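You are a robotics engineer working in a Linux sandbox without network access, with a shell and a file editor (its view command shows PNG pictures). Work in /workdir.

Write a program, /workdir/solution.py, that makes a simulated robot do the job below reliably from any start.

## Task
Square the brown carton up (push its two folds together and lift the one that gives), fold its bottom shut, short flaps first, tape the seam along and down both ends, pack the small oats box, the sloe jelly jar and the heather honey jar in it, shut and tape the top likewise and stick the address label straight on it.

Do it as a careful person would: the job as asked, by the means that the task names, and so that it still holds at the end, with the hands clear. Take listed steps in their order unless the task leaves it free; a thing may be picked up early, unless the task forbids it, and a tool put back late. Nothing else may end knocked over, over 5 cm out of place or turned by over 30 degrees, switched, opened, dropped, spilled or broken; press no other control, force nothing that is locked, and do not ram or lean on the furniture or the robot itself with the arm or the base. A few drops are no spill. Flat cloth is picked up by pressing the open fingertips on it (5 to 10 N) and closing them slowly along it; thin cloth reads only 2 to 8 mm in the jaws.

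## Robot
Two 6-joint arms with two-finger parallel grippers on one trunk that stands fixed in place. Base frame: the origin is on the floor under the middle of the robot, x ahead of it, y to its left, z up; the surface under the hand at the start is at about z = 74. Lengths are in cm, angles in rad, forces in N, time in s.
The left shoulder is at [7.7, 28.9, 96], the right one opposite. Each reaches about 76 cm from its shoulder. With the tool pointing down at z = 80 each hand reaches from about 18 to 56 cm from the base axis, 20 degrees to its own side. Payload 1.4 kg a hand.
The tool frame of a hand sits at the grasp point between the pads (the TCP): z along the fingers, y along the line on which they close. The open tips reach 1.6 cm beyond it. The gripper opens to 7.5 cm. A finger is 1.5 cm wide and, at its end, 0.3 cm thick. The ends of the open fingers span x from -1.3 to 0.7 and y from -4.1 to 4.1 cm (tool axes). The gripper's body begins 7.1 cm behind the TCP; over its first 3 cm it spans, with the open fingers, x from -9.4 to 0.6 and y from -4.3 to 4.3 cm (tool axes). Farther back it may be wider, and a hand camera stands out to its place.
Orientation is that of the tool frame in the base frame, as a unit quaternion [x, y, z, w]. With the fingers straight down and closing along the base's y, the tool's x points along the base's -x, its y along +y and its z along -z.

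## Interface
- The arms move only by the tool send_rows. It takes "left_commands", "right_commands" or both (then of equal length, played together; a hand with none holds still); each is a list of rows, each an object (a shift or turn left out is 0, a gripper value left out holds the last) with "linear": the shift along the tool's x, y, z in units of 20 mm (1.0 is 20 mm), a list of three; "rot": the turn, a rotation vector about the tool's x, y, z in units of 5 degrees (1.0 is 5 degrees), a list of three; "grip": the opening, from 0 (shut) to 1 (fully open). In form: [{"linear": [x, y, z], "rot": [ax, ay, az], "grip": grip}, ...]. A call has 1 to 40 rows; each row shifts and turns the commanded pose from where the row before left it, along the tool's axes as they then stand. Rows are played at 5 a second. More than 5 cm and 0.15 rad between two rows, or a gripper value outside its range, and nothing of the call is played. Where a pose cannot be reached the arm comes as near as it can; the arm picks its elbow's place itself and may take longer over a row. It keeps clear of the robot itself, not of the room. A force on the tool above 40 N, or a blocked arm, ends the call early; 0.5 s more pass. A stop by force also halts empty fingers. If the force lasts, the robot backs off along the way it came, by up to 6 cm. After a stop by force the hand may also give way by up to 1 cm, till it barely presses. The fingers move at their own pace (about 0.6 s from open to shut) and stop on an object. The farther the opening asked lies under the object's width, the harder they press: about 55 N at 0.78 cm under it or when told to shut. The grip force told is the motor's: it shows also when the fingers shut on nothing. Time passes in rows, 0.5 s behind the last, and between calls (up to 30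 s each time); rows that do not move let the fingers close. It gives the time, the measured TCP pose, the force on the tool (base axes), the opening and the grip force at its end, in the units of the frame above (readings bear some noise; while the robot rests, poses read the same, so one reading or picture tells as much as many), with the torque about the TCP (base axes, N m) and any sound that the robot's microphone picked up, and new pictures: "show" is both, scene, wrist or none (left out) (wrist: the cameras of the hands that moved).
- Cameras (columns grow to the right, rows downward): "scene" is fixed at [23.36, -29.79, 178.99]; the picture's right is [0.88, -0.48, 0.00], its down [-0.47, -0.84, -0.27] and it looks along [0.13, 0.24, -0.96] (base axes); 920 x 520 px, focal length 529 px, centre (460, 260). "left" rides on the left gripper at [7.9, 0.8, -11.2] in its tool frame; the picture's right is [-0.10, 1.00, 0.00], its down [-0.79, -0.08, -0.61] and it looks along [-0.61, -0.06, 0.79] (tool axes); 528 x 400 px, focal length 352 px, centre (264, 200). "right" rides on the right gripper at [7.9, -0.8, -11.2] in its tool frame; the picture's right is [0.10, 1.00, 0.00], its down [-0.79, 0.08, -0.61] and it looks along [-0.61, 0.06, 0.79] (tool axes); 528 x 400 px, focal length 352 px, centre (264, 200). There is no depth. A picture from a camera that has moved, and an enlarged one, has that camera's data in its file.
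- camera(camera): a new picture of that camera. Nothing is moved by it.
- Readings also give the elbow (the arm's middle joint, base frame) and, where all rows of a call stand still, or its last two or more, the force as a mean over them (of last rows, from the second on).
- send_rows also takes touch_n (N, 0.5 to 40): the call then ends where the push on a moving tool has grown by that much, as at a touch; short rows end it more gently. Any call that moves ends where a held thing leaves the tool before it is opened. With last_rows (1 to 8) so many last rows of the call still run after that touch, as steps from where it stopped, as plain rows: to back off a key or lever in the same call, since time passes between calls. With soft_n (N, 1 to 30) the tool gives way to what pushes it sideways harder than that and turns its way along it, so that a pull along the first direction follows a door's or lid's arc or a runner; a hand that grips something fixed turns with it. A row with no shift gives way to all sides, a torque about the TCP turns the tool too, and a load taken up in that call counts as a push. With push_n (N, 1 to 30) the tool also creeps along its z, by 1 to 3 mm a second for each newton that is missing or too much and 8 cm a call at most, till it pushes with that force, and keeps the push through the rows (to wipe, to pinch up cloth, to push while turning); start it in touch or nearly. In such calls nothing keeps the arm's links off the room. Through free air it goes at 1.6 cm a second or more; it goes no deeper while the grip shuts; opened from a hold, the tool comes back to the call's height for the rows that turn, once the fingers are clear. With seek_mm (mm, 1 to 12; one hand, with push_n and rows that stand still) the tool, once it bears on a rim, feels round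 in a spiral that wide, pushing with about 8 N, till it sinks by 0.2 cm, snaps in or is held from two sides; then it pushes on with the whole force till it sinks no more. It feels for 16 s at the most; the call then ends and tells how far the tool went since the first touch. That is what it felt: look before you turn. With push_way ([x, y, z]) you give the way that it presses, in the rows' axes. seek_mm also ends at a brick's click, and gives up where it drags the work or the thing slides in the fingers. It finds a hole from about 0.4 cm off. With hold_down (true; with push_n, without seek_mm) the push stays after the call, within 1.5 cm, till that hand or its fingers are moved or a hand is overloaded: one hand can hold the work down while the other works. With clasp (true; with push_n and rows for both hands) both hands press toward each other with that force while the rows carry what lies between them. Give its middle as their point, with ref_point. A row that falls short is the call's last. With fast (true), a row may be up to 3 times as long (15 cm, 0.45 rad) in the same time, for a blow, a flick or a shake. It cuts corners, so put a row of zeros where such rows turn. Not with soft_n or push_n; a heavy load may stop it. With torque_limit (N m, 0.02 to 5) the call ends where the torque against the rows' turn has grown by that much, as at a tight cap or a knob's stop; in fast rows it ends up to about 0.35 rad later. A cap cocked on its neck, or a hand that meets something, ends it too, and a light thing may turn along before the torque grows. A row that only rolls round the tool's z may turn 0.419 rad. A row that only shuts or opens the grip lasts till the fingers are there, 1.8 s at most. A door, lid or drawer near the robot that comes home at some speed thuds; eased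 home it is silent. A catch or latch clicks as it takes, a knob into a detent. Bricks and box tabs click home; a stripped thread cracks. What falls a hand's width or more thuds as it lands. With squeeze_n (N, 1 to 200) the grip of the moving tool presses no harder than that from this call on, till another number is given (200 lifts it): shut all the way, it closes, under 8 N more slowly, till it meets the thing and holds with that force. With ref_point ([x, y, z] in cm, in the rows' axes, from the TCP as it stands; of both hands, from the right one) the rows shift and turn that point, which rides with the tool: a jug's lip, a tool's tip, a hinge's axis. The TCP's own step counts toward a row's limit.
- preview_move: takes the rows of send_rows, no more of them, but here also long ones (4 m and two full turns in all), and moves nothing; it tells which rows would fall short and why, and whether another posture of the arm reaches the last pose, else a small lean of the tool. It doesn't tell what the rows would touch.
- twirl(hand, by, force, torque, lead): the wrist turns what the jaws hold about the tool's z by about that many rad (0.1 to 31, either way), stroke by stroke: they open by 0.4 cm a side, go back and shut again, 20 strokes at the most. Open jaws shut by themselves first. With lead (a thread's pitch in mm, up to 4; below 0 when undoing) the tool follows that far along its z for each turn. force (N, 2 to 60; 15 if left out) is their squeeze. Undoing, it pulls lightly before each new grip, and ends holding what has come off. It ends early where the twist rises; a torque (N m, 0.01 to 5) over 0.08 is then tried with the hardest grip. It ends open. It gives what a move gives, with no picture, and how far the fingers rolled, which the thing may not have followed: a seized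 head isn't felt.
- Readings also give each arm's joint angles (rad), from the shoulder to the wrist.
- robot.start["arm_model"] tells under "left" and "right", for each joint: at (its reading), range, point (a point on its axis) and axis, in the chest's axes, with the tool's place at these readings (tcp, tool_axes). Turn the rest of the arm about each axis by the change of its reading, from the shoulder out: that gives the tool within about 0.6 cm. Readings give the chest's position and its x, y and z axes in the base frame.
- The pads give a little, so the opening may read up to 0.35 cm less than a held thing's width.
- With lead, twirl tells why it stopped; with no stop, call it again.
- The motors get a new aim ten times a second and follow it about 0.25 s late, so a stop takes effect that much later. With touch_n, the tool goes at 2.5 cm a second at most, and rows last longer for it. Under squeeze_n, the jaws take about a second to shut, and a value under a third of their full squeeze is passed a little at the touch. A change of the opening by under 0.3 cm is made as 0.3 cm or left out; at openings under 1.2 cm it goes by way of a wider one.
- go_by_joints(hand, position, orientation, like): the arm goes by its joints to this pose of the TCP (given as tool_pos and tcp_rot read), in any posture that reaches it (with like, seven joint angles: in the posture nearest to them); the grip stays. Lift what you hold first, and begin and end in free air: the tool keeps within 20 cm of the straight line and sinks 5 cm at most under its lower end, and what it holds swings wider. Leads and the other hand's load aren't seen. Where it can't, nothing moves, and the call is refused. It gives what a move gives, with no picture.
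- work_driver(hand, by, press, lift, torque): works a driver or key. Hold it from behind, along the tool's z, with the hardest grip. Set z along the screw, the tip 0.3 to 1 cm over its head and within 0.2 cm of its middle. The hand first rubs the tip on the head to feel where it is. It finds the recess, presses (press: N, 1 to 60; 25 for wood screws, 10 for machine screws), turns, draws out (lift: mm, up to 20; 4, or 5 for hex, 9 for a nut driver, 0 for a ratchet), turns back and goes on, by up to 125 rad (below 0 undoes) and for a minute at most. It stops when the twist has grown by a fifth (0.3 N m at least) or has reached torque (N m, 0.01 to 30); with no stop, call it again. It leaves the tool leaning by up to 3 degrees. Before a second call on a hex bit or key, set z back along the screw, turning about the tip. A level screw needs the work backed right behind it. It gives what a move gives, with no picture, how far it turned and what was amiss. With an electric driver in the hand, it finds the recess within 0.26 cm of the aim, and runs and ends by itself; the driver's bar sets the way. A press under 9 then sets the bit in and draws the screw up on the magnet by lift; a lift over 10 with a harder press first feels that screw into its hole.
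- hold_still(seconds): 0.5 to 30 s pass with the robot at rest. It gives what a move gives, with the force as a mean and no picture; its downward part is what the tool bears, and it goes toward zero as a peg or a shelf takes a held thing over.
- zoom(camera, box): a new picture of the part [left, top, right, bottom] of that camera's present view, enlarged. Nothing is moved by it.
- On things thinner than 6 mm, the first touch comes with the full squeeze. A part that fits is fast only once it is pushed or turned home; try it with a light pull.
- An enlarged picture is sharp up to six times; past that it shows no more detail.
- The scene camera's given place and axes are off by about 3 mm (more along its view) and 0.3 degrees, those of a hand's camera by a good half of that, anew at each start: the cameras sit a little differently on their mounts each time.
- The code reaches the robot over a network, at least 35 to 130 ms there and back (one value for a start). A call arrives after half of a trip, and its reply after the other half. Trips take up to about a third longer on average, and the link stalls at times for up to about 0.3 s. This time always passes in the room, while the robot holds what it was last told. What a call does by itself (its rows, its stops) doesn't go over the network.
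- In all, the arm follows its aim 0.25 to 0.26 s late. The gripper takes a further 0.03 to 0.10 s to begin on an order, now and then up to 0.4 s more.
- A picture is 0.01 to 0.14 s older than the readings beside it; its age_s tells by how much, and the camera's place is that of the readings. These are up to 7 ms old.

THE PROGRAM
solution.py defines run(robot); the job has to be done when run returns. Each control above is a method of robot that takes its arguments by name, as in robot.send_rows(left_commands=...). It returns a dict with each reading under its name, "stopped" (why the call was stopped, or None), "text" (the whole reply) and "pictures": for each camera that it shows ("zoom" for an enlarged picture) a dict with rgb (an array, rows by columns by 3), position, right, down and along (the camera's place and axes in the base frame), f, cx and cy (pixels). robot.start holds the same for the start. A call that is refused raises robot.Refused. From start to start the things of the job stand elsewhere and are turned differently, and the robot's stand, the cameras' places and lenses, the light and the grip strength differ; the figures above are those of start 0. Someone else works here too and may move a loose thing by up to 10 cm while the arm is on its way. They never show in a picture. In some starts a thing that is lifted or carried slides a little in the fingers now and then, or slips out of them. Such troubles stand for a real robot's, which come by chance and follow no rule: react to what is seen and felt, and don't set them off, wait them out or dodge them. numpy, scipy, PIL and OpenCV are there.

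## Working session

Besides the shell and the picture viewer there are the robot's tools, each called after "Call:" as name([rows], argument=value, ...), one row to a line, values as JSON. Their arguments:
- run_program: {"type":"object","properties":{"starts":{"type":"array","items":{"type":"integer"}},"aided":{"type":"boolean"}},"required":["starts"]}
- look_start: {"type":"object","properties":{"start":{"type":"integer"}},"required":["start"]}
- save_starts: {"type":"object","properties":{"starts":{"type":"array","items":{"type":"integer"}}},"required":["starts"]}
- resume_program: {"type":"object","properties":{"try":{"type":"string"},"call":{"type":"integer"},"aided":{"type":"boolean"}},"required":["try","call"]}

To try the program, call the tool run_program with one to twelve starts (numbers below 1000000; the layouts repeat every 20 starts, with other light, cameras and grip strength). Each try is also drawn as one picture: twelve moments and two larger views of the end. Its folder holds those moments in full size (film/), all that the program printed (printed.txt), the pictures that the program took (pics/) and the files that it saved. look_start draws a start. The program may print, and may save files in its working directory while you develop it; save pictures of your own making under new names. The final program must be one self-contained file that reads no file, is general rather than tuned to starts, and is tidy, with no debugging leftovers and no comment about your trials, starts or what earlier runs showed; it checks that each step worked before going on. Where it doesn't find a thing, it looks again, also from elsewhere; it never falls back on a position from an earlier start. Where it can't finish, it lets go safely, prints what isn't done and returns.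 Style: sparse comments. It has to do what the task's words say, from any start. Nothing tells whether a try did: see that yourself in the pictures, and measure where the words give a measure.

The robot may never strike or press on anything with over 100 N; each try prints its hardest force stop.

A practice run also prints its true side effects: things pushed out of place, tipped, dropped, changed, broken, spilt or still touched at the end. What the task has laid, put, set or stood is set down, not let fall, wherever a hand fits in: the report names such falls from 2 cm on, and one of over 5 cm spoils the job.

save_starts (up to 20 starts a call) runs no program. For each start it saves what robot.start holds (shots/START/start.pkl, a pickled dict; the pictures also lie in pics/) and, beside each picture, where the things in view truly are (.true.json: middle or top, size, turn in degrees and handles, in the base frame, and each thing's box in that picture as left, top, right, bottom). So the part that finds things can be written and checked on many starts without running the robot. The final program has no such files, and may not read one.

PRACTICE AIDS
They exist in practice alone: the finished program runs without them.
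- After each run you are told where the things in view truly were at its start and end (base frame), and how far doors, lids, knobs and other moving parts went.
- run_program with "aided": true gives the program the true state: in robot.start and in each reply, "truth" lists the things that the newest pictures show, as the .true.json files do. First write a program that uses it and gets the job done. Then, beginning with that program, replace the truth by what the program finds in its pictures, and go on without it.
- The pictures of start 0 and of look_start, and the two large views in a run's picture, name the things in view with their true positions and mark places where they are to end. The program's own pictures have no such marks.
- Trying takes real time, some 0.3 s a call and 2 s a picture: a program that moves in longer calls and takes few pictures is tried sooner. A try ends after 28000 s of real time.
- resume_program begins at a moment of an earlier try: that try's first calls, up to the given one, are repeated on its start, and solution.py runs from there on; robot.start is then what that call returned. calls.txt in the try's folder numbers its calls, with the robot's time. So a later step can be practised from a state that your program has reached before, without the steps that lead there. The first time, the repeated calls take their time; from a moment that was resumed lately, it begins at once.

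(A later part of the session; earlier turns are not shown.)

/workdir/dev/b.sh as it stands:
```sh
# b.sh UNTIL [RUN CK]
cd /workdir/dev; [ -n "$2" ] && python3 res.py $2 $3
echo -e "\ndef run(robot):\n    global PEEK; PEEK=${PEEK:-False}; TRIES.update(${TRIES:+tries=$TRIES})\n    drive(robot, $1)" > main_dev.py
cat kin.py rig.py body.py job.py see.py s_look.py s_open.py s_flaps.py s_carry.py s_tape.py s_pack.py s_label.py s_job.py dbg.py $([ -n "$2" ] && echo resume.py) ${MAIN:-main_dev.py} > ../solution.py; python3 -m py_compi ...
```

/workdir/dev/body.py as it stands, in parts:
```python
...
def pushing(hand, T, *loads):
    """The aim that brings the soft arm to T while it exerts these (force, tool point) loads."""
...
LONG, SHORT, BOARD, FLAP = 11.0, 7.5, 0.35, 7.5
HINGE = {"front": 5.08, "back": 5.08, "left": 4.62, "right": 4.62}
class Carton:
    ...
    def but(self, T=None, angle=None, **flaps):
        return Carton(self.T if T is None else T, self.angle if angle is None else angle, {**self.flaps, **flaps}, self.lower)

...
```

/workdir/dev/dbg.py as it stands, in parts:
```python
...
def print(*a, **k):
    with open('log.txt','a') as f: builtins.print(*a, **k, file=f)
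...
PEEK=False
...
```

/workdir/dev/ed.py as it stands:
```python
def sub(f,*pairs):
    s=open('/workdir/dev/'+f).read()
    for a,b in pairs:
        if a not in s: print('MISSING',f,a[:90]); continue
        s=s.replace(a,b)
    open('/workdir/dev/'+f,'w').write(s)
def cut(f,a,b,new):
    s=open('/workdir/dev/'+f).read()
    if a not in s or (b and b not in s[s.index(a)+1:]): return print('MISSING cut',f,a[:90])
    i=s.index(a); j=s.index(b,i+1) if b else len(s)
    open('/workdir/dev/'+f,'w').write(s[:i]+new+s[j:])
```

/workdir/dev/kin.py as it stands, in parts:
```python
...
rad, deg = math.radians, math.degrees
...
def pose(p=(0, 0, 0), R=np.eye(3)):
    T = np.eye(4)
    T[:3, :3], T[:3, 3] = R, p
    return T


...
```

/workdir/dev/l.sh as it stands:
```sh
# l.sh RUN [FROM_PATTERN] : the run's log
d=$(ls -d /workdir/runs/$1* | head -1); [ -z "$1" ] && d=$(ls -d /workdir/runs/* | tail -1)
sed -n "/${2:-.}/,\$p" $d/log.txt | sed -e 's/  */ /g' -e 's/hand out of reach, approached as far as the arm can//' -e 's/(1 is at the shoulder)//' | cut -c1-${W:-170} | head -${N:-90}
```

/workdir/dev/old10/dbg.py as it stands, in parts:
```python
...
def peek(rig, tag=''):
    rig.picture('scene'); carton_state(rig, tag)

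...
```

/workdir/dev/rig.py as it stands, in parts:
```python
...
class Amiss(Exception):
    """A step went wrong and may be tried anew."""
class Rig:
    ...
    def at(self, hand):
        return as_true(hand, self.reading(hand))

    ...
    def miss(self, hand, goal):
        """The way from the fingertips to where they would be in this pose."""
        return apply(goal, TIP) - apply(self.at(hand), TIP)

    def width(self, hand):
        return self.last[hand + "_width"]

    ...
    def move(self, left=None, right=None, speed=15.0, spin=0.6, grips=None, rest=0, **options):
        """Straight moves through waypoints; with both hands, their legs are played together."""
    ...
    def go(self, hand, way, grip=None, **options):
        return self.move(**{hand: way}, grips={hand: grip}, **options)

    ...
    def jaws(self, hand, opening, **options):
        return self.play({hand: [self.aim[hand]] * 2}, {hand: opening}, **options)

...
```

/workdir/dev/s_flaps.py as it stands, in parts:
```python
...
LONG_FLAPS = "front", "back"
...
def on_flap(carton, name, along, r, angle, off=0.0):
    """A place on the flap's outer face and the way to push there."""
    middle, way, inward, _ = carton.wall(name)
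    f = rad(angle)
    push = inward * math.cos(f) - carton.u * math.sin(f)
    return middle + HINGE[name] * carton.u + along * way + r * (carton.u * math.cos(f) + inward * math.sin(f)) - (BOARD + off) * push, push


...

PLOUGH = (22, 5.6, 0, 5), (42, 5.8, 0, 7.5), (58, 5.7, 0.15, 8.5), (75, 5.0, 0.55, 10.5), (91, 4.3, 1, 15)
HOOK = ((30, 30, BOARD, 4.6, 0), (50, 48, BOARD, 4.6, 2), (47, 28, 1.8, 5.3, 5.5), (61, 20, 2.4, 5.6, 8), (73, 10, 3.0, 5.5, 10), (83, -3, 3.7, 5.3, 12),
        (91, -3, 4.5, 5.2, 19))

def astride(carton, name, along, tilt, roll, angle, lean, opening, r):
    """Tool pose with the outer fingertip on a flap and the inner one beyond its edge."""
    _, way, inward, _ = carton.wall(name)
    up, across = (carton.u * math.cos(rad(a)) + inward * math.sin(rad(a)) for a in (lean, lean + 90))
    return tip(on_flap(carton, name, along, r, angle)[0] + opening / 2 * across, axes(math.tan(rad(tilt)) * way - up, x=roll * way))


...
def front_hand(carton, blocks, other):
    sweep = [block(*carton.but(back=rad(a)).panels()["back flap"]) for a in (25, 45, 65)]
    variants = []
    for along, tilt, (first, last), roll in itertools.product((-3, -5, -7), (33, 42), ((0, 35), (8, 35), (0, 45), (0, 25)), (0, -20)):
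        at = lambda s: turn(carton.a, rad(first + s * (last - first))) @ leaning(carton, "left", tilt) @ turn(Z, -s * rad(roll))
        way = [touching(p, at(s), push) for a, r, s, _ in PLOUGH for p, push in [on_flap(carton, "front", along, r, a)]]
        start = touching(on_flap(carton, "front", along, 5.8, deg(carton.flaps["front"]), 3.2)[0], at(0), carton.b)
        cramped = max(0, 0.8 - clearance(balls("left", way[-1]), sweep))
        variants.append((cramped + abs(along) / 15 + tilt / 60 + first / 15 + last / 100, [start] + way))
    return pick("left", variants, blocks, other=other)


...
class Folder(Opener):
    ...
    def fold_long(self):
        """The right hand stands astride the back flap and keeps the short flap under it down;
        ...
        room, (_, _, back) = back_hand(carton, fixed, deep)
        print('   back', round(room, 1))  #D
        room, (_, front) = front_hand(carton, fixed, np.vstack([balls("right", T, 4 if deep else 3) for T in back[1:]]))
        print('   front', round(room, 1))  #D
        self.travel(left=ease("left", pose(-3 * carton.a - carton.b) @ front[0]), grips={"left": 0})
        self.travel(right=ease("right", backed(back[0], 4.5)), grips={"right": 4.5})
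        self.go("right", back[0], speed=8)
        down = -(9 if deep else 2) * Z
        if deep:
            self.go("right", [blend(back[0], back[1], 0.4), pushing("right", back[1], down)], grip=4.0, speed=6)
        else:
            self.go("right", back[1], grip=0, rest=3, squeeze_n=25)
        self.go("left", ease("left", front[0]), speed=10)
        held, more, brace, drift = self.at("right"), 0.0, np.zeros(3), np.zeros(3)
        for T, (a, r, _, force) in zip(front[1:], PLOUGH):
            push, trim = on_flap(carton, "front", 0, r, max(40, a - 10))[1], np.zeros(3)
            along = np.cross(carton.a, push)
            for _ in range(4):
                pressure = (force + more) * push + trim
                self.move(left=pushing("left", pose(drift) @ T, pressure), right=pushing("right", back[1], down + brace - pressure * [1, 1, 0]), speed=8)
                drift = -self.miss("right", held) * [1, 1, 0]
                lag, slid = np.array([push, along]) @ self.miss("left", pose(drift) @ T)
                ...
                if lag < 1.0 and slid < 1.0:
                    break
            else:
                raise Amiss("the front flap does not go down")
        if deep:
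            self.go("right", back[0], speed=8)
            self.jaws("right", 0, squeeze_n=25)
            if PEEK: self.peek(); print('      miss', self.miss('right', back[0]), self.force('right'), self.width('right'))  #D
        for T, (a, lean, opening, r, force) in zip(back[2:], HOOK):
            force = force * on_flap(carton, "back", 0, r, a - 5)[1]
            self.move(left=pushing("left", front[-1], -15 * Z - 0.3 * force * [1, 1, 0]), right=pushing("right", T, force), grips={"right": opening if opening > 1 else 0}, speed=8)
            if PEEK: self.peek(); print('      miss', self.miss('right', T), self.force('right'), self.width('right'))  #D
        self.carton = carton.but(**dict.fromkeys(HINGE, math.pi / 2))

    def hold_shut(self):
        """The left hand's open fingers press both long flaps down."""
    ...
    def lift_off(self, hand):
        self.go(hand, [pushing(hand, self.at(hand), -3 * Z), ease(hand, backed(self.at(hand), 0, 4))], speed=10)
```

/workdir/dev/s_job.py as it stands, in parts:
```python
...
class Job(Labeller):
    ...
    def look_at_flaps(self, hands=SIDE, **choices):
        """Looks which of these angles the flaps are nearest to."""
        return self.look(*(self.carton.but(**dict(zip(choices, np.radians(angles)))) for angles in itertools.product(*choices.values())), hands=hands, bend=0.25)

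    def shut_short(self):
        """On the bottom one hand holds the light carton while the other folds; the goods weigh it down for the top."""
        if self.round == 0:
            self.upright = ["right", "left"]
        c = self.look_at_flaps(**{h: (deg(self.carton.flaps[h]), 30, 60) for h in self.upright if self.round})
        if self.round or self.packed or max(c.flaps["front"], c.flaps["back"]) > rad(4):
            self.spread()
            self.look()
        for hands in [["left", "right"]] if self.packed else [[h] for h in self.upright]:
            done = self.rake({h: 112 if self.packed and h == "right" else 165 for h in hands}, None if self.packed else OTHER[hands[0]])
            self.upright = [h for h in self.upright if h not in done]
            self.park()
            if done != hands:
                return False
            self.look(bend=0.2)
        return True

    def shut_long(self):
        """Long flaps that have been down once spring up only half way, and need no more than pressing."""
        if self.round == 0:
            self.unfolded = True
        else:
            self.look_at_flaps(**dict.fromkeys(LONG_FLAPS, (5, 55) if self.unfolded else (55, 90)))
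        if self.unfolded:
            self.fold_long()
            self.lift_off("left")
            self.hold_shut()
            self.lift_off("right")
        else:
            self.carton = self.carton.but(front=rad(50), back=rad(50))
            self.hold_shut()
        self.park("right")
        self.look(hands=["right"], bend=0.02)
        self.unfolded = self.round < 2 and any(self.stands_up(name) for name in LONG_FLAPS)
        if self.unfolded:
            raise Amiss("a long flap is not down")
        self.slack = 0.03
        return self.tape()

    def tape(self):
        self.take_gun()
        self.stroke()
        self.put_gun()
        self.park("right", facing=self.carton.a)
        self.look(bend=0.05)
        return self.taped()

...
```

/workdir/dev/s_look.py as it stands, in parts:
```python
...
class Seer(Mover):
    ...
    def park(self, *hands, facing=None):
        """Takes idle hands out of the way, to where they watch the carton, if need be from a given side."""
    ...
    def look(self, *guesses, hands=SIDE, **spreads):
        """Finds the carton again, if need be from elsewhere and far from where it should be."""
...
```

```bash
cd /workdir/dev; W=200 ./l.sh 127 | grep -v "^ miss\|stands"| head -48
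```

```text
-- ck 6 call 202 real 0
== shut_long () t259
 back 2.0
 front 2.0
 plough 22 -0.1 0.7 [ 0.1 -0. ] 0.0
 peek#3 o[ 38. -13.5 86.6] yaw-76 u[0. 0.] th89 18 2 91 90 l[-6. -7.3 9.9] r[2.9 7.8 9.9]
 plough 42 -1.3 0.7 [ 0. -0.] -0.1
 peek#6 o[ 37.9 -13.3 86.6] yaw-76 u[-0. -0.] th87 40 2 91 90 l[-6.2 -4.5 8.4] r[3.1 7.8 9.9]
 plough 58 -0.2 0.4 [ 0. -0.] -1.0
 peek#9 o[ 38. -13.3 86.6] yaw-76 u[-0. -0.] th87 44 2 91 90 l[-6. -4.2 8. ] r[3.1 7.7 9.9]
 plough 75 0.5 2.7 [0.3 0. ] -1.0
 peek#12 o[ 38.3 -13.2 86.6] yaw-76 u[-0. -0.] th87 45 3 91 90 l[-5.8 -5.9 6.2] r[3.1 7.7 9.9]
 plough 75 0.4 2.5 [0.7 0.1] -0.4
 plough 75 0.1 2.1 [1.5 0.2] 0.1
 plough 75 -0.1 1.7 [2.4 0.4] 0.3
 AMISS the front flap does not go down
FAILED the front flap does not go down
```

```bash
cd /workdir/dev; cat > p1.py <<'E'
from ed import *
cut('s_flaps.py','''        held, more, brace, drift = self.at("right"), 0.0''','''        if deep:
            self.go("right", back[0], speed=8)''','''        held, k, more, drift = self.at("right"), 0, 0.0, np.zeros(3)
        while k < len(PLOUGH):
            a, r, _, force, way = PLOUGH[k]
            push = on_flap(carton, "front", 0, r, way)[1]
            self.move(left=pushing("left", pose(drift) @ front[k + 1], (force + more) * push), speed=8,
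                      right=pushing("right", back[1], down - drift - (force + more) * push * [1, 1, 0]))
            drift = -self.miss("right", held) * [1, 1, 0]
            lag, slid = np.array([push, np.cross(carton.a, push)]) @ self.miss("left", pose(drift) @ front[k + 1])
            print('   plough', a, round(lag, 1), round(slid, 1), drift[:2].round(1), round(more, 1))  #D
            if PEEK: self.peek()  #D
            k, more = (k + 1, more) if max(lag, slid) < 1.5 else (max(0, k - 1), more + 1.5)
            if more > 5:
                raise Amiss("the front flap does not go down")
''')
sub('s_flaps.py',('PLOUGH = (22, 5.6, 0, 5), (42, 5.8, 0, 7.5), (58, 5.7, 0.15, 8.5), (75, 5.0, 0.55, 10.5), (91, 4.3, 1, 15)',
'''# Flap angle, distance from the crease, share of the hand's lean, force and its angle.
PLOUGH = (22, 5.8, 0, 5.5, 42), (42, 6.5, 0, 7.5, 42), (58, 6.7, 0.1, 8.5, 45), (74, 6.4, 0.4, 10, 58), (90, 5.9, 0.8, 12, 76), (91, 4.9, 1, 15, 86)'''),
('for a, r, s, _ in PLOUGH','for a, r, s, *_ in PLOUGH'))
E
python3 p1.py;  PEEK=True TRIES=1 ./b.sh 7 125_start69 6
```

```text
125_start69 call 202
built
```

Call:
resume_program(try="125_start69", call=202, aided=true)

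```text
start 69: the program ran to its end; ended at 373 s after 122 calls; force stops 0; side effects: none; picture: runs/128_start69/film.png
truly, at the start (base frame, cm): brown carton middle [43.7, -22.5, 74.2], turned -68.0 degrees; small oats box middle [35.0, 12.3, 75.8], turned 74.0 degrees; brown carton inside top [39.6, -24.2, 81.8], turned -68.0 degrees; sloe jelly jar middle [29.6, -1.8, 77.1], turned -122.0 degrees; heather honey jar middle [41.3, 0.0, 77.1], turned -61.0 degrees; address label middle [55.3, 7.7, 81.5], turned -96.0 degrees; brown carton left bottom flap middle [34.5, -22.5, 74.8], turned to 0.0 degrees (shut 90.0, open 0.0); brown carton front bottom flap middle [35.5, -25.9, 74.2], turned to 0.0 degrees (shut 90.0, open 0.0); brown carton left wall middle [42.4, -19.3, 74.8], turned to 2.0 degrees (shut 90.0, open 0.0); brown carton left top flap middle [50.3, -16.1, 74.8], turned to 0.0 degrees (shut 90.0, open 0.0); brown carton back bottom flap middle [41.1, -39.7, 75.1], turned to 0.0 degrees (shut 90.0, open 0.0); brown carton front top flap middle [51.9, -19.2, 74.2], turned to 0.0 degrees (shut 90.0, open 0.0); brown carton back wall middle [49.4, -36.4, 75.1], turned to 178.0 degrees (shut 90.0, open 0.0); brown carton back top flap middle [57.6, -33.1, 75.1], turned to 0.0 degrees (shut 90.0, open 0.0); label feeder middle [57.9, 7.4, 77.7], turned -96.0 degrees
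truly, at the end (base frame, cm): brown carton middle [30.0, -14.9, 86.6], turned -77.0 degrees; small oats box middle [33.9, 21.8, 75.8], turned 161.0 degrees; brown carton inside top [37.5, -13.2, 91.1], turned -77.0 degrees; sloe jelly jar middle [31.3, 11.8, 77.1], turned -102.0 degrees; heather honey jar middle [43.6, 11.9, 77.1], turned -36.0 degrees; address label middle [55.3, 7.7, 81.5], turned -96.0 degrees; brown carton right bottom flap middle [39.4, -20.6, 91.3], turned to 90.2 degrees (shut 90.0, open 0.0); brown carton front bottom flap middle [33.7, -14.0, 91.7], turned to 90.3 degrees (shut 90.0, open 0.0); brown carton right wall middle [40.1, -24.4, 86.6], turned to 87.5 degrees (shut 90.0, open 0.0); brown carton back bottom flap middle [41.4, -12.9, 91.7], turned to 90.3 degrees (shut 90.0, open 0.0); brown carton left bottom flap middle [35.8, -6.3, 91.3], turned to 90.6 degrees (shut 90.0, open 0.0); brown carton left wall middle [35.1, -2.6, 86.6], turned to 87.5 degrees (shut 90.0, open 0.0); brown carton back wall middle [45.1, -12.1, 86.6], turned to 92.5 degrees (shut 90.0, open 0.0); brown carton right top flap middle [40.0, -24.4, 78.2], turned to 0.3 degrees (shut 90.0, open 0.0); brown carton front top flap middle [30.2, -14.8, 77.8], turned to 2.0 degrees (shut 90.0, open 0.0); brown carton left top flap middle [35.1, -2.5, 78.2], turned to -1.4 degrees (shut 90.0, open 0.0)
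truly, parts that move: brown carton left bottom flap turns from 90 (shut) to 0 (open) degrees: 0 at the start, 0 to 90.7 on the way, 90.6 at the end; brown carton front bottom flap turns from 90 (shut) to 0 (open) degrees: 0 at the start, -0.5 to 90.3 on the way, 90.3 at the end; brown carton left wall turns from 90 (shut) to 0 (open) degrees: 2 at the start, 2 to 88.2 on the way, 87.5 at the end; brown carton left top flap turns from 90 (shut) to 0 (open) degrees: 0 at the start, -1.4 to 0 on the way, -1.4 at the end; brown carton back bottom flap turns from 90 (shut) to 0 (open) degrees: 0 at the start, 0 to 90.4 on the way, 90.3 at the end; brown carton front top flap turns from 90 (shut) to 0 (open) degrees: 0 at the start, 0 to 8.7 on the way, 2 at the end; brown carton back wall turns from 90 (shut) to 0 (open) degrees: 178 at the start, 91.8 to 178 on the way, 92.5 at the end; brown carton back top flap turns from 90 (shut) to 0 (open) degrees: 0 at the start, -2.2 to 3.2 on the way, 2.2 at the end
reached 7
```

```bash
cd /workdir/dev; W=200 ./l.sh 128 | grep -v "^ miss\|stands\|roller"| head -48
```

```text
-- ck 6 call 202 real 0
== shut_long () t259
 back 2.0
 front 2.0
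 plough 22 -0.5 0.8 [-0.1 0.1] 0.0
 peek#3 o[ 37.8 -13.5 86.6] yaw-75 u[0. 0.] th88 21 2 91 90 l[-6.2 -6.8 9.7] r[ 3. 7.8 10. ]
 plough 42 -1.3 1.3 [0.1 0.1] 0.0
 peek#6 o[ 37.9 -13.3 86.7] yaw-76 u[0.01 0. ] th87 40 3 91 90 l[-6.4 -4.5 8.4] r[ 3.1 7.7 10. ]
 plough 58 -0.4 0.3 [0.1 0.1] 0.0
 peek#9 o[ 38. -13.3 86.6] yaw-76 u[ 0. -0.] th88 49 2 91 90 l[-5.9 -3.1 8.5] r[ 3.1 7.8 10. ]
 plough 74 -1.4 0.8 [0.1 0.1] 0.0
 peek#12 o[ 38. -13.3 86.6] yaw-76 u[-0. -0.] th88 81 2 91 90 l[-5.9 -1.7 5.6] r[ 3.1 7.8 10. ]
 plough 90 -0.7 1.1 [0.2 0.1] 0.0
 peek#15 o[ 38. -13.3 86.6] yaw-76 u[-0. -0.] th88 90 2 91 90 l[-5.9 -1.9 5. ] r[ 3.1 7.8 10. ]
 plough 91 -0.8 0.4 [0.2 0.1] 0.0
 peek#18 o[ 38. -13.3 86.6] yaw-76 u[-0. -0.] th88 90 2 91 90 l[-5.8 -2.4 5.1] r[ 3.1 7.9 10. ]
 peek#21 o[ 37.9 -13.2 86.6] yaw-76 u[-0. -0.] th88 90 29 91 90 l[-5.8 -2.4 5.1] r[3.2 5.9 9.6]
 peek#24 o[ 37.9 -13.3 86.6] yaw-76 u[-0. -0.] th88 90 48 91 90 l[-5.8 -2.4 5.1] r[3.1 4.5 8.6]
 peek#27 o[ 37. -13.6 86.6] yaw-77 u[-0. -0.] th88 90 41 91 90 l[-5.8 -1.8 5.1] r[3. 4. 8.4]
 peek#30 o[ 36.8 -13.7 86.5] yaw-77 u[-0.01 0. ] th88 90 53 91 90 l[-5.8 -1.5 5.1] r[3.2 2.9 7.6]
 peek#33 o[ 36.8 -13.7 86.5] yaw-77 u[-0. 0.] th88 90 78 91 90 l[-5.8 -1.5 5.1] r[3.3 1.7 5.9]
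 peek#36 o[ 36.8 -13.6 86.5] yaw-77 u[-0. -0.] th88 90 90 91 90 l[-5.8 -1.7 5.1] r[3.3 1.2 5.3]
 peek#39 o[ 37.1 -13.6 86.6] yaw-77 u[-0. 0.] th88 90 90 91 90 l[-5.8 -1.9 5.1] r[3.6 1. 5.1]
 hold 2.0
 held shut [ 0.87 -0.62 0.46]
 peek#42 o[ 37.3 -13.5 86.6] yaw-77 u[-0. 0.] th88 90 90 91 90 l[-7.4 -0.3 5. ] r[3.6 1. 5.1]
 look#45 slr [0.58] d0.15 o[ 37.4 -13.5 86.6] yaw-77 th88 err[0.4 0.5] 1 th-0 flaps 90 90 91 90 / 90 90 90 90
 take gun 2.0
 found gun k0 0.64 true[ 40.7 -68.8 76.9] yaw31.0 tilt0 err[ 0.3 -0.2] -0
 [317.1] gripped | r [ 44.9 -66.4 75.7] e[ 0.1 -0.1 0.3] r0.4 F[-1 1 0] w2.18
 in hand gun [ 0.55 0.01 -0.01] [ 0.1 1.1 -0.1] 0.71
 look#52 sl [0.63] d0.18 o[ 37.4 -13.5 86.6] yaw-77 th88 err[0.4 0.4] 1 th0 flaps 90 90 91 90 / 90 90 90 90
 ~ ['heard: rip']
 ~ ['heard: rip']
 ~ ['heard: rip, rip']
 ~ ['heard: rip, rip, rip']
 ~ ['heard: snap']
 in hand gun [ 0.1 0.02 -0.06] [ 0. 1.1 -0. ] 0.65
 found gun k0 0.68 true[ 40.9 -69.2 76.9] yaw31.0 tilt0 err[ 0.4 -0.1] -0
 look#67 slr [0.84] d0.09 o[ 37.6 -13.5 86.6] yaw-77 th88 err[0.4 0.3] 0 th0 flaps 90 90 91 90 / 90 90 90 90
 tape [nan nan nan 0.9 0.9 0.9 0.9 0.8 0.8 0.9 0.9]
```

```bash
cd /workdir/dev; cat > p1.py <<'E'
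from ed import *
sub('s_flaps.py',('(91, 4.9, 1, 15, 86)','(91, 4.5, 1, 15, 86)'),
('held, k, more, drift = self.at("right"), 0, 0.0, np.zeros(3)','held, more, drift = self.at("right"), 0.0, np.zeros(3)\n        k = min(3, sum(rad(a) < carton.flaps["front"] for a, *_ in PLOUGH))'),
('''        if PEEK: self.peek()  #D

    def stands_up''','''        if PEEK: self.peek()  #D
        if abs(self.miss("left", shut) @ carton.b) > 1.7:
            raise Amiss("the long flaps are not held down")

    def stands_up'''))
cut('s_job.py','''        if self.round == 0:
            self.unfolded = True''','''        self.slack = 0.03
        return self.tape()''','''        if self.round:
            self.look_at_flaps(**dict.fromkeys(LONG_FLAPS, (12, 50, 90)))
        if min(self.carton.flaps[name] for name in LONG_FLAPS) < rad(43):
            self.fold_long()
            self.lift_off("left")
            self.hold_shut()
            self.lift_off("right")
        else:
            self.hold_shut()
        self.park("right")
        self.look(hands=["right"], bend=0.02)
        if self.round < 2 and any(self.stands_up(name) for name in LONG_FLAPS):
            raise Amiss("a long flap is not down")
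''')
E
python3 p1.py;  PEEK=True TRIES=2 ./b.sh 7 125_start76 6; for s in 61 71; do echo "### $s"; N=400 W=175 ./l.sh 125_start$s "ck 3" | head -22; done
```

```text
125_start76 call 218
built
### 61
-- ck 3 call 75 real 145
== raise_tube () t113
 look#41 slr [0.86] d0.09 o[ 38.5 -27.1 78.5] yaw-80 th34 err[0.2 0.1] 0 th0 flaps 0 0 1 -0 / -2 0 1 -2
 stand room 1.5
 look#44 slr [0.74] d0.10 o[ 38.5 -27.1 78.5] yaw-80 th34 err[0.2 0.1] 0 th0 flaps 0 0 1 -0 / -2 -0 1 -3
 [134.9] pinch | r [ 46.6 -32.6 97.9] e[-0.4 0. -0.1] r0.4 F[-2 0 -1] w0.32
 look#47 slr [0.89 0.28] d0.10 o[ 38. -20.5 86.6] yaw-79 th39 err[0.2 0.3] 1 th0 flaps 0 1 0 -1 / 2 0 1 0
-- ck 4 call 94 real 186
== square () t147
 look#50 slr [0.89] d0.10 o[ 38. -20.5 86.6] yaw-79 th39 err[0.2 0.2] 1 th0 flaps 0 1 0 -1 / 2 0 0 0
 shear [0.2 2. 4.8]
 look#52 sl [0.9] d0.15 o[ 38. -20.5 86.6] yaw-79 th39 err[0.2 0.4] 1 th0 flaps 0 1 0 -1 / 2 -0 0 0
 ! stop 159.4 stopped in row 8 (left hand): the held thing left the tool; the commanded pose is now the measured one []
 AMISS stopped in row 8 (left hand): the held thing left the tool; the commanded pose is now the measured o
== square () t166
 look#55 slr [0.14] d0.88 o[ 34.2 -23.1 86.6] yaw-51 th49 err[3.3 3.8] 25 th-11 flaps 0 -0 1 1 / 2 3 2 1
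 look#58 slr [0.2] d0.84 o[ 34.2 -23.1 86.6] yaw-51 th49 err[1.4 3. ] 14 th-15 flaps 0 -0 1 1 / 2 -1 0 -0
 wide search 0.7586726 0.1098712510560314
 look#64 slr [0.77] d0.10 o[ 34.2 -23.1 86.6] yaw-51 th49 err[0.2 0.3] 0 th2 flaps 0 -0 1 1 / 5 1 2 2
 shear [-1.2 1.8 2.1]
 ! tight way 0.2 ('left', 'stand:-0.2') ('right', 'j3:3.0')
 look#67 slr [0.85] d0.10 o[ 34.2 -23.1 86.6] yaw-51 th49 err[0.1 0.1] 0 th-0 flaps 0 -0 1 1 / 4 1 2 2
### 71
-- ck 3 call 128 real 206
== raise_tube () t178
 look#58 slr [0.7] d0.09 o[42.2 -3.2 78.6] yaw-72 th35 err[-0.3 0.4] 0 th1 flaps nan 0 -0 -0 / 0 -0 0 0
 stand room 2.0
 look#61 slr [0.7] d0.11 o[42.2 -3.2 78.6] yaw-72 th35 err[-0.3 0.4] 0 th0 flaps 1 0 -0 -0 / 1 -0 0 2
 [197.0] pinch | r [46.8 -8.4 96.6] e[-0.4 -0. -0.4] r0.5 F[-2 0 -1] w0.30
 look#64 slr [0.74 0.13] d0.12 o[ 38.9 -13.7 86.6] yaw-80 th39 err[-0.4 0.5] 0 th-1 flaps 1 1 -0 -1 / 0 -1 -1 0
-- ck 4 call 147 real 248
== square () t211
 look#67 slr [0.75] d0.13 o[ 38.9 -13.7 86.6] yaw-80 th39 err[-0.4 0.5] 0 th-1 flaps 1 1 -0 -1 / 0 -1 -1 1
 shear [0.2 2. 4.8]
 look#69 sl [0.89] d0.33 o[ 38.9 -13.7 86.6] yaw-80 th39 err[-0.2 0.3] 0 th-2 flaps 1 1 -0 -1 / 1 -1 -1 1
 ! stop 223.5 stopped in row 10 (left hand): the held thing left the tool; the commanded pose is now the measured one []
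 AMISS stopped in row 10 (left hand): the held thing left the tool; the commanded pose is now the measured 
== square () t228
 look#72 slr [0.25] d0.28 o[ 39.2 -15.9 86.6] yaw-63 th55 err[-2.3 2.6] 22 th-9 flaps 1 -0 1 1 / 2 -2 2 2
 look#75 slr [0.25] d0.29 o[ 39.2 -15.9 86.6] yaw-63 th55 err[-2.3 2.6] 22 th-9 flaps 1 -0 1 1 / 2 -2 2 1
 wide search 0.8074724 0.08048860228674963
 look#81 slr [0.79] d0.08 o[ 39.2 -15.9 86.6] yaw-63 th55 err[-0.2 0.5] 0 th-0 flaps 1 -0 1 1 / 2 -0 5 1
 shear [0.5 1.8 2.1]
 look#84 slr [0.76] d0.22 o[ 39.2 -15.9 86.6] yaw-63 th55 err[-0.3 0.5] 2 th-0 flaps 1 -0 1 1 / 3 1 5 1
 look#87 slr [0.7] d0.08 o[ 39.6 -14.1 86.6] yaw-74 th88 err[-0.3 0.6] 0 th0 flaps -1 -0 -0 1 / 0 -0 3 -0
```

Call:
resume_program(try="125_start76", call=218, aided=true)

```text
start 76: the program ran to its end; ended at 400 s after 144 calls; force stops 0; side effects: none; picture: runs/129_start76/film.png
truly, at the start (base frame, cm): brown carton middle [49.9, -21.6, 74.2], turned -79.0 degrees; small oats box middle [58.2, -1.9, 75.8], turned 45.0 degrees; brown carton inside top [45.5, -22.4, 81.8], turned -79.0 degrees; sloe jelly jar middle [40.9, 16.3, 77.1], turned -86.0 degrees; heather honey jar middle [48.8, 9.4, 77.1], turned 41.0 degrees; address label middle [60.5, 15.1, 81.5], turned -83.0 degrees; brown carton left bottom flap middle [40.9, -19.8, 74.8], turned to 0.0 degrees (shut 90.0, open 0.0); brown carton front bottom flap middle [41.2, -23.3, 74.2], turned to 0.0 degrees (shut 90.0, open 0.0); brown carton left wall middle [49.2, -18.1, 74.8], turned to 2.0 degrees (shut 90.0, open 0.0); brown carton back bottom flap middle [44.1, -38.0, 75.1], turned to 0.0 degrees (shut 90.0, open 0.0); brown carton back wall middle [52.8, -36.3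, 75.1], turned to 178.0 degrees (shut 90.0, open 0.0); brown carton left top flap middle [57.5, -16.5, 74.8], turned to 0.0 degrees (shut 90.0, open 0.0); brown carton front top flap middle [58.6, -19.9, 74.2], turned to 0.0 degrees (shut 90.0, open 0.0); brown carton back top flap middle [61.5, -34.6, 75.1], turned to 0.0 degrees (shut 90.0, open 0.0)
truly, at the end (base frame, cm): brown carton middle [29.0, -12.6, 86.1], turned -94.0 degrees; small oats box middle [48.4, 22.5, 75.8], turned -80.0 degrees; brown carton inside top [36.5, -13.2, 90.8], turned -94.0 degrees; sloe jelly jar middle [40.9, 16.3, 77.1], turned -86.0 degrees; heather honey jar middle [38.4, 27.5, 77.1], turned 146.0 degrees; address label middle [60.5, 15.1, 81.5], turned -83.0 degrees; brown carton right bottom flap middle [36.0, -20.9, 90.9], turned to 91.5 degrees (shut 90.0, open 0.0); brown carton right wall middle [35.8, -24.7, 86.3], turned to 87.4 degrees (shut 90.0, open 0.0); brown carton front bottom flap middle [31.7, -12.9, 93.6], turned to 52.8 degrees (shut 90.0, open 0.0); brown carton back bottom flap middle [42.6, -14.3, 95.3], turned to 19.9 degrees (shut 90.0, open 0.0); brown carton left bottom flap middle [36.8, -6.2, 90.9], turned to 92.7 degrees (shut 90.0, open 0.0); brown carton right top flap middle [36.1, -24.6, 77.9], turned to 1.1 degrees (shut 90.0, open 0.0); brown carton left wall middle [37.4, -2.4, 86.4], turned to 87.4 degrees (shut 90.0, open 0.0); brown carton back wall middle [44.2, -14.4, 86.7], turned to 92.6 degrees (shut 90.0, open 0.0); brown carton front top flap middle [29.4, -12.7, 77.2], turned to 0.6 degrees (shut 90.0, open 0.0); brown carton left top flap middle [37.8, -2.4, 77.9], turned to 0.3 degrees (shut 90.0, open 0.0)
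truly, parts that move: brown carton left bottom flap turns from 90 (shut) to 0 (open) degrees: 0 at the start, -0.1 to 165.5 on the way, 92.7 at the end; brown carton front bottom flap turns from 90 (shut) to 0 (open) degrees: 0 at the start, -1.5 to 90.3 on the way, 52.8 at the end; brown carton left wall turns from 90 (shut) to 0 (open) degrees: 2 at the start, 2 to 135 on the way, 87.4 at the end; brown carton back bottom flap turns from 90 (shut) to 0 (open) degrees: 0 at the start, -9.3 to 45.5 on the way, 19.9 at the end; brown carton back wall turns from 90 (shut) to 0 (open) degrees: 178 at the start, 45 to 178 on the way, 92.6 at the end; brown carton left top flap turns from 90 (shut) to 0 (open) degrees: 0 at the start, -1.4 to 2.4 on the way, 0.3 at the end; brown carton front top flap turns from 90 (shut) to 0 (open) degrees: 0 at the start, 0 to 9.2 on the way, 0.6 at the end; brown carton back top flap turns from 90 (shut) to 0 (open) degrees: 0 at the start, -15.4 to 2.3 on the way, -2.1 at the end
FAILED 6 fold and tape the bottom's long flaps the long flaps are not held down
```

```bash
cd /workdir/dev; W=200 ./l.sh 129 | grep -v "stands\|roller\|heard"| head -60 | cut -c1-130
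```

```text
-- ck 6 call 218 real 0
== shut_long () t301
 back 2.0
 front 2.0
 plough 22 -0.7 0.4 [-0.3 -0.2] 0.0
 peek#3 o[ 42.7 -12.4 86.6] yaw-74 u[-0. 0.] th88 24 8 90 90 l[-5.3 -6.8 10. ] r[3.2 6.6 8.9]
 plough 42 -1.4 1.0 [-0.2 -0.2] 0.0
 peek#6 o[ 42.7 -12.2 86.6] yaw-75 u[-0. 0.] th87 43 8 90 90 l[-5.4 -4.6 8.6] r[3.3 6.6 8.9]
 plough 58 -0.6 -0.3 [-0.2 -0.2] 0.0
 peek#9 o[ 42.8 -12.2 86.6] yaw-75 u[-0. 0.] th87 51 8 90 90 l[-4.7 -3. 8.8] r[3.3 6.6 8.9]
 plough 74 -1.4 -0.1 [-0.2 -0.2] 0.0
 peek#12 o[ 42.8 -12.1 86.6] yaw-75 u[-0. 0.] th88 79 8 90 90 l[-5. -1.5 6.1] r[3.3 6.6 8.9]
 plough 90 -0.7 0.4 [-0.2 -0.2] 0.0
 peek#15 o[ 42.8 -12.2 86.6] yaw-76 u[-0. 0.] th87 90 8 90 90 l[-5. -1.6 5.1] r[3.3 6.7 8.9]
 plough 91 -0.7 -0.6 [-0.1 -0.2] 0.0
 peek#18 o[ 42.6 -12.2 86.6] yaw-75 u[-0. -0.] th88 90 8 90 90 l[-4.9 -2. 5.2] r[3.3 6.9 8.9]
 peek#21 o[ 42.6 -12.2 86.6] yaw-75 u[-0. 0.] th88 90 27 90 90 l[-4.9 -2. 5.2] r[3.4 5.8 8.6]
 miss [-0.3 0.31 0.52] [5.2 0.3 1.6] 0.31
 peek#24 o[ 42.6 -12.2 86.6] yaw-75 u[-0. -0.] th87 90 46 90 90 l[-4.9 -2. 5.2] r[3.3 4.6 7.8]
 miss [-0.43 0.16 0.41] [2.7 0.7 3.9] 0.31
 peek#27 o[ 41.4 -12.9 86.6] yaw-80 u[-0.01 -0. ] th89 90 35 90 90 l[-5. -1.7 5.2] r[3.2 4.3 7.9]
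 miss [0.36 0.84 0.68] [-0.2 -0.2 1.3] 1.84
 peek#30 o[ 41.3 -12.9 86.5] yaw-80 u[-0. -0.] th89 90 40 90 90 l[-5. -1.7 5.2] r[3.3 3.6 7.5]
 miss [-0.24 0.69 0.23] [0.7 0.5 4.7] 2.5
 peek#33 o[ 41.3 -12.9 86.6] yaw-80 u[-0.01 -0. ] th89 90 43 90 90 l[-4.9 -1.7 5.2] r[3.3 3.3 7.2]
 miss [-0.69 0.51 -0.37] [ 1.2 -0.5 9.3] 3.04
 peek#36 o[ 41.3 -12.9 86.6] yaw-80 u[-0.01 -0. ] th89 90 31 90 90 l[-4.9 -1.7 5.2] r[3.5 4.5 6. ]
 miss [-2.33 0.41 0.15] [1.2 1.3 7.7] 3.78
 peek#39 o[ 41.2 -12.9 86.6] yaw-80 u[-0.01 -0. ] th89 90 28 90 90 l[-5. -1.7 5.2] r[3.8 4.5 5. ]
 miss [-2.64 0.69 0.5 ] [ 4.6 0.6 19.5] 4.57
 hold 2.0
 held shut [ 0.83 -0.11 0.12]
 peek#42 o[ 41.8 -12.6 86.6] yaw-81 u[-0. 0.] th87 90 33 91 90 l[-6.2 -0.6 5.3] r[4.1 4.7 4.8]
 look#45 slr [0.18] d1.18 o[ 40.3 -13.1 86.4] yaw-90 th88 err[2.5 1. ] 16 th6 flaps 90 21 91 90 / 90 90 90 90
 look#48 slr [0.17] d0.58 o[ 40.3 -13.1 86.4] yaw-90 th88 err[2.2 0.8] 14 th6 flaps 90 21 91 90 / 90 90 90 90
 wide search 0.5875479 0.27517262622849403
 look#54 slr [0.57] d0.20 o[ 40.3 -13.1 86.4] yaw-90 th88 err[-0.3 -0.6] 2 th-1 flaps 90 21 91 90 / 90 90 90 90
 AMISS a long flap is not down
== shut_long () t353
 look#57 slr [0.64 0.64 0.47 0.7 0.69 0.51 0.67 0.67 0.55] d0.14 o[ 40.5 -13.5 86.4] yaw-91 th88 err[-0.3 -0.4] 2 th0 flaps 53 18 
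 back 2.0
 front 2.0
 plough 58 -3.4 -0.9 [-1. 0.1] 0.0
 peek#60 o[ 39.8 -13.4 86.8] yaw-91 u[ 0.03 -0. ] th87 75 3 90 90 l[-5.8 -0.7 7.1] r[ 3.8 7.1 10. ]
 plough 74 -3.2 -1.3 [-1.4 0.2] 0.0
 peek#63 o[ 39.4 -13.4 86.4] yaw-91 u[-0.02 0. ] th87 90 -1 90 90 l[-5.9 0.4 5.4] r[ 3.9 7.4 10. ]
 plough 90 -1.2 -1.0 [-1.2 0.1] 0.0
 peek#66 o[ 39.4 -13.4 86.4] yaw-91 u[-0.03 0. ] th87 90 -2 90 90 l[-5.7 0.1 5.2] r[ 3.9 7.7 10. ]
 plough 91 -1.0 -2.2 [-1.2 0.1] 0.0
 peek#69 o[ 39.4 -13.4 86.4] yaw-91 u[-0.03 0. ] th87 90 -3 90 90 l[-5.8 -0.2 5.2] r[ 3.9 7.8 10. ]
 peek#72 o[ 39.4 -13.4 86.4] yaw-91 u[-0.03 0. ] th87 90 25 90 90 l[-5.8 -0.2 5.2] r[3.8 5.6 9.7]
 miss [ 0.82 0.02 -0.44] [-1.4 -1.7 5.4] 0.3
 peek#75 o[ 39.6 -13.3 86.4] yaw-90 u[-0.03 -0. ] th88 90 43 90 90 l[-5.7 -0.3 5.2] r[3.8 4.2 8.8]
 miss [ 0.59 -0.12 -0.47] [-0.2 -4.1 8.1] 0.34
 peek#78 o[ 39.3 -13.3 86.4] yaw-92 u[-0.03 0. ] th88 90 36 90 90 l[-5.7 -0.2 5.2] r[3.9 3.7 8.6]
 miss [0.52 0.08 0.04] [0.2 0.2 2.3] 1.88
 peek#81 o[ 39.3 -13.3 86.4] yaw-92 u[-0.03 0. ] th88 90 42 90 90 l[-5.7 -0.2 5.2] r[4. 3. 8.2]
 miss [-0.12 0.16 -0.33] [ 0.2 -0.8 7.9] 2.42
 peek#84 o[ 39.2 -13.3 86.3] yaw-92 u[-0.03 0. ] th88 90 43 90 90 l[-5.7 -0.2 5.2] r[4. 3.1 7.6]
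 miss [-0.95 0.22 -0.69] [ 0.6 -0.1 10.9] 3.08
```

```bash
cd /workdir/dev; cat > p1.py <<'E'
from ed import *
cut('s_flaps.py','HOOK = ((30','\n\ndef astride','''# Flap angle, the hand's lean, its opening, distance from the crease and force.
HOOK = ((30, 30, BOARD, 4.6, 0), (50, 48, BOARD, 4.6, 2), (48, 28, 2.8, 5.9, 6.5), (61, 18, 3.4, 6.1, 8.5), (74, 8, 4.0, 6.0, 10.5), (86, -3, 4.5, 5.7, 12.5),
        (91, -3, 4.5, 5.2, 19))
''')
cut('s_flaps.py','''        for T, (a, lean, opening, r, force) in zip(back[2:], HOOK):''','''        self.carton = carton.but(**dict.fromkeys(HINGE, math.pi / 2))

    def hold_shut''','''        held, more, drift = self.at("left"), 0.0, np.zeros(3)
        for T, (a, _, opening, r, force) in zip(back[2:], HOOK):
            push, pinched = on_flap(carton, "back", 0, r, a - 8)[1], opening < 1
            if not pinched and self.width("right") < 1:
                self.jaws("right", opening)
            for _ in range(3):
                self.move(left=pushing("left", front[-1], -15 * Z - drift - 0.5 * (force + more) * push * [1, 1, 0]), speed=8,
                          right=pushing("right", pose(drift) @ T, min(19, force + more) * push), grips={"right": 0 if pinched else opening})
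                drift = -self.miss("left", held) * [1, 1, 0]
                lag = self.miss("right", pose(drift) @ T) @ push
                print('   hook', a, round(lag, 1), self.miss("right", pose(drift) @ T).round(1), drift[:2].round(1), round(more, 1))  #D
                if PEEK: self.peek()  #D
                if pinched or a > 80 or lag < 0.6:
                    break
                more = min(5, more + 1.5 * lag)
        if abs(self.miss("right", pose(drift) @ T) @ carton.b) > 2.2:
            raise Amiss("the back flap does not go down")
''')
E
python3 p1.py;  PEEK=True TRIES=1 ./b.sh 7 125_start76 6
```

```text
125_start76 call 218
built
```

Call:
resume_program(try="125_start76", call=218, aided=true)

```text
start 76: the program ran to its end; ended at 425 s after 121 calls; force stops 0; side effects: none; picture: runs/130_start76/film.png
truly, at the start (base frame, cm): brown carton middle [49.9, -21.6, 74.2], turned -79.0 degrees; small oats box middle [58.2, -1.9, 75.8], turned 45.0 degrees; brown carton inside top [45.5, -22.4, 81.8], turned -79.0 degrees; sloe jelly jar middle [40.9, 16.3, 77.1], turned -86.0 degrees; heather honey jar middle [48.8, 9.4, 77.1], turned 41.0 degrees; address label middle [60.5, 15.1, 81.5], turned -83.0 degrees; brown carton left bottom flap middle [40.9, -19.8, 74.8], turned to 0.0 degrees (shut 90.0, open 0.0); brown carton front bottom flap middle [41.2, -23.3, 74.2], turned to 0.0 degrees (shut 90.0, open 0.0); brown carton left wall middle [49.2, -18.1, 74.8], turned to 2.0 degrees (shut 90.0, open 0.0); brown carton back bottom flap middle [44.1, -38.0, 75.1], turned to 0.0 degrees (shut 90.0, open 0.0); brown carton back wall middle [52.8, -36.3, 75.1], turned to 178.0 degrees (shut 90.0, open 0.0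); brown carton left top flap middle [57.5, -16.5, 74.8], turned to 0.0 degrees (shut 90.0, open 0.0); brown carton front top flap middle [58.6, -19.9, 74.2], turned to 0.0 degrees (shut 90.0, open 0.0); brown carton back top flap middle [61.5, -34.6, 75.1], turned to 0.0 degrees (shut 90.0, open 0.0)
truly, at the end (base frame, cm): brown carton middle [33.8, -13.8, 86.6], turned -84.0 degrees; small oats box middle [48.4, 22.5, 75.8], turned -80.0 degrees; brown carton inside top [41.5, -13.0, 91.1], turned -84.0 degrees; sloe jelly jar middle [40.9, 16.3, 77.1], turned -86.0 degrees; heather honey jar middle [38.4, 27.5, 77.1], turned 146.0 degrees; address label middle [60.5, 15.1, 81.5], turned -83.0 degrees; brown carton right bottom flap middle [42.3, -20.3, 91.3], turned to 90.6 degrees (shut 90.0, open 0.0); brown carton right wall middle [42.7, -24.1, 86.6], turned to 89.8 degrees (shut 90.0, open 0.0); brown carton front bottom flap middle [37.6, -13.4, 91.7], turned to 90.4 degrees (shut 90.0, open 0.0); brown carton right top flap middle [42.6, -24.1, 78.2], turned to 0.8 degrees (shut 90.0, open 0.0); brown carton left bottom flap middle [40.7, -5.7, 91.3], turned to 90.6 degrees (shut 90.0, open 0.0); brown carton back bottom flap middle [45.3, -12.6, 91.7], turned to 90.3 degrees (shut 90.0, open 0.0); brown carton left wall middle [40.3, -1.9, 86.6], turned to 89.8 degrees (shut 90.0, open 0.0); brown carton front top flap middle [33.9, -13.8, 77.8], turned to 1.7 degrees (shut 90.0, open 0.0); brown carton back wall middle [49.1, -12.2, 86.6], turned to 90.2 degrees (shut 90.0, open 0.0); brown carton left top flap middle [40.3, -1.8, 78.2], turned to -1.3 degrees (shut 90.0, open 0.0)
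truly, parts that move: brown carton left bottom flap turns from 90 (shut) to 0 (open) degrees: 0 at the start, 0 to 90.6 on the way, 90.6 at the end; brown carton front bottom flap turns from 90 (shut) to 0 (open) degrees: 0 at the start, -0.9 to 90.4 on the way, 90.4 at the end; brown carton left wall turns from 90 (shut) to 0 (open) degrees: 2 at the start, 2 to 89.8 on the way, 89.8 at the end; brown carton back bottom flap turns from 90 (shut) to 0 (open) degrees: 0 at the start, 0 to 90.4 on the way, 90.3 at the end; brown carton back wall turns from 90 (shut) to 0 (open) degrees: 178 at the start, 90.2 to 178 on the way, 90.2 at the end; brown carton left top flap turns from 90 (shut) to 0 (open) degrees: 0 at the start, -1.4 to 0 on the way, -1.3 at the end; brown carton front top flap turns from 90 (shut) to 0 (open) degrees: 0 at the start, 0 to 5.9 on the way, 1.7 at the end; brown carton back top flap turns from 90 (shut) to 0 (open) degrees: 0 at the start, -0.1 to 3 on the way, 3 at the end
reached 7
```

```bash
cd /workdir/dev; W=200 ./l.sh 130 "plough 91" | grep -v "stands\|heard"| head -50 | cut -c1-130
```

```text
 plough 91 -0.6 -0.4 [-0.1 -0.2] 0.0
 peek#18 o[ 42.5 -12.1 86.6] yaw-75 u[-0.01 0. ] th87 90 7 90 90 l[-4.7 -2.1 5.2] r[3.4 6.9 8.9]
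 hook 30 0.0 [-0.3 0.2 0.6] [-0. -0.] 0.0
 peek#21 o[ 42.5 -12.1 86.6] yaw-75 u[-0.01 0. ] th87 90 26 90 90 l[-4.7 -2.1 5.2] r[3.6 5.8 8.6]
 hook 50 0.0 [-0.5 0.2 0.4] [-0. -0.] 0.0
 peek#24 o[ 42.4 -12.1 86.6] yaw-75 u[-0. -0.] th87 90 46 90 90 l[-4.7 -2. 5.3] r[3.6 4.8 7.8]
 hook 48 -0.6 [-0.2 0.5 1.1] [-0.6 -0.4] 0.0
 peek#27 o[ 41.1 -12.9 86.5] yaw-82 u[-0.01 -0. ] th90 90 36 90 90 l[-4.7 -1.7 5.2] r[3.2 3.8 7.6]
 hook 61 -0.3 [-0.5 0.7 0.5] [-0.7 -0.5] 0.0
 peek#30 o[ 40.7 -13.1 86.5] yaw-85 u[-0.01 -0. ] th90 90 42 90 90 l[-4.7 -1.7 5.2] r[3.4 3.1 7.3]
 hook 74 0.3 [-0.5 0.6 -0.2] [-0.7 -0.5] 0.0
 peek#33 o[ 40.7 -13.1 86.5] yaw-85 u[-0.01 -0. ] th90 90 55 90 90 l[-4.7 -1.7 5.2] r[3.5 2.3 7. ]
 hook 86 -0.9 [0.2 0.7 0.8] [-0.6 -0.5] 0.0
 peek#36 o[ 40.9 -13.1 86.6] yaw-85 u[-0.01 -0. ] th90 90 90 90 90 l[-4.7 -1.8 5.2] r[3.5 1.2 5.1]
 hook 91 -0.5 [0.4 0.9 0.5] [-0.5 -0.4] 0.0
 peek#39 o[ 41.1 -13.1 86.6] yaw-85 u[-0. 0.] th90 90 90 90 90 l[-4.8 -1.8 5.2] r[3.6 1.3 5. ]
 hold 2.0
 held shut [ 0.28 -0.56 0.18]
 peek#42 o[ 41.1 -13.1 86.6] yaw-85 u[-0.01 0. ] th90 90 90 91 91 l[-7. 0.3 5.3] r[3.6 1.4 5. ]
 look#45 slr [0.53] d0.15 o[ 41.1 -13.1 86.6] yaw-85 th90 err[-0.2 -0.5] 0 th-1 flaps 90 90 91 91 / 90 90 90 90
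 take gun -1.3
 found gun k0 0.52 true[ 48.9 -63.9 76.9] yaw19.0 tilt0 err[-0.6 -1. ] 0
 [361.1] gripped | r [ 52.6 -63.5 75.8] e[ 0.5 -0.3 1.2] r1.6 F[1 0 2] w2.18
 in hand gun [0.6 0.05 0.02] [0. 1.2 0.1] 0.69
 look#52 sl [0.52] d0.14 o[ 41.2 -13.1 86.6] yaw-85 th90 err[-0.2 -0.4] 0 th-0 flaps 90 90 91 91 / 90 90 90 90
 roller [14.9 0.6 -0. ] true [15.1 1.3 0.2] carton [-0.4 0.2]
 roller [12. -0.3 4.2] true [12.8 0.7 4.4] carton [-0.4 0.2]
 roller [12. 0.1 5.2] true [12.8 0.9 5.2] carton [-0.4 0.3]
 roller [10.8 0.5 6.8] true [11.4 1.3 7. ] carton [-0.4 0.2]
 roller [ 3.4 -0.6 6.7] true [3.8 0.3 7.2] carton [-0.4 0.2]
 roller [-7.7 -0.2 6.7] true [-7. 0.8 7.1] carton [-0.5 0.2]
 roller [-8.3 0.2 19.5] true [-8. 0.6 20. ] carton [-0.5 0.6]
 ! tight way 0.5 ('right', 'reach:1.0')
 in hand gun [ 0.07 -0.01 0.03] [ 0. 1. -0.2] 0.78
 found gun k0 0.61 true[ 49.1 -65.1 76.9] yaw26.0 tilt0 err[-0.2 -0.8] 0
 look#66 slr [0.55] d0.10 o[ 41.5 -13. 86.6] yaw-84 th90 err[-0.2 -0.4] 1 th-0 flaps 90 90 91 91 / 90 90 90 90
 tape [1. 1. 0.9 0.9 0.9 0.9 0.9 0.9 0.9 0.9 0.8]
```

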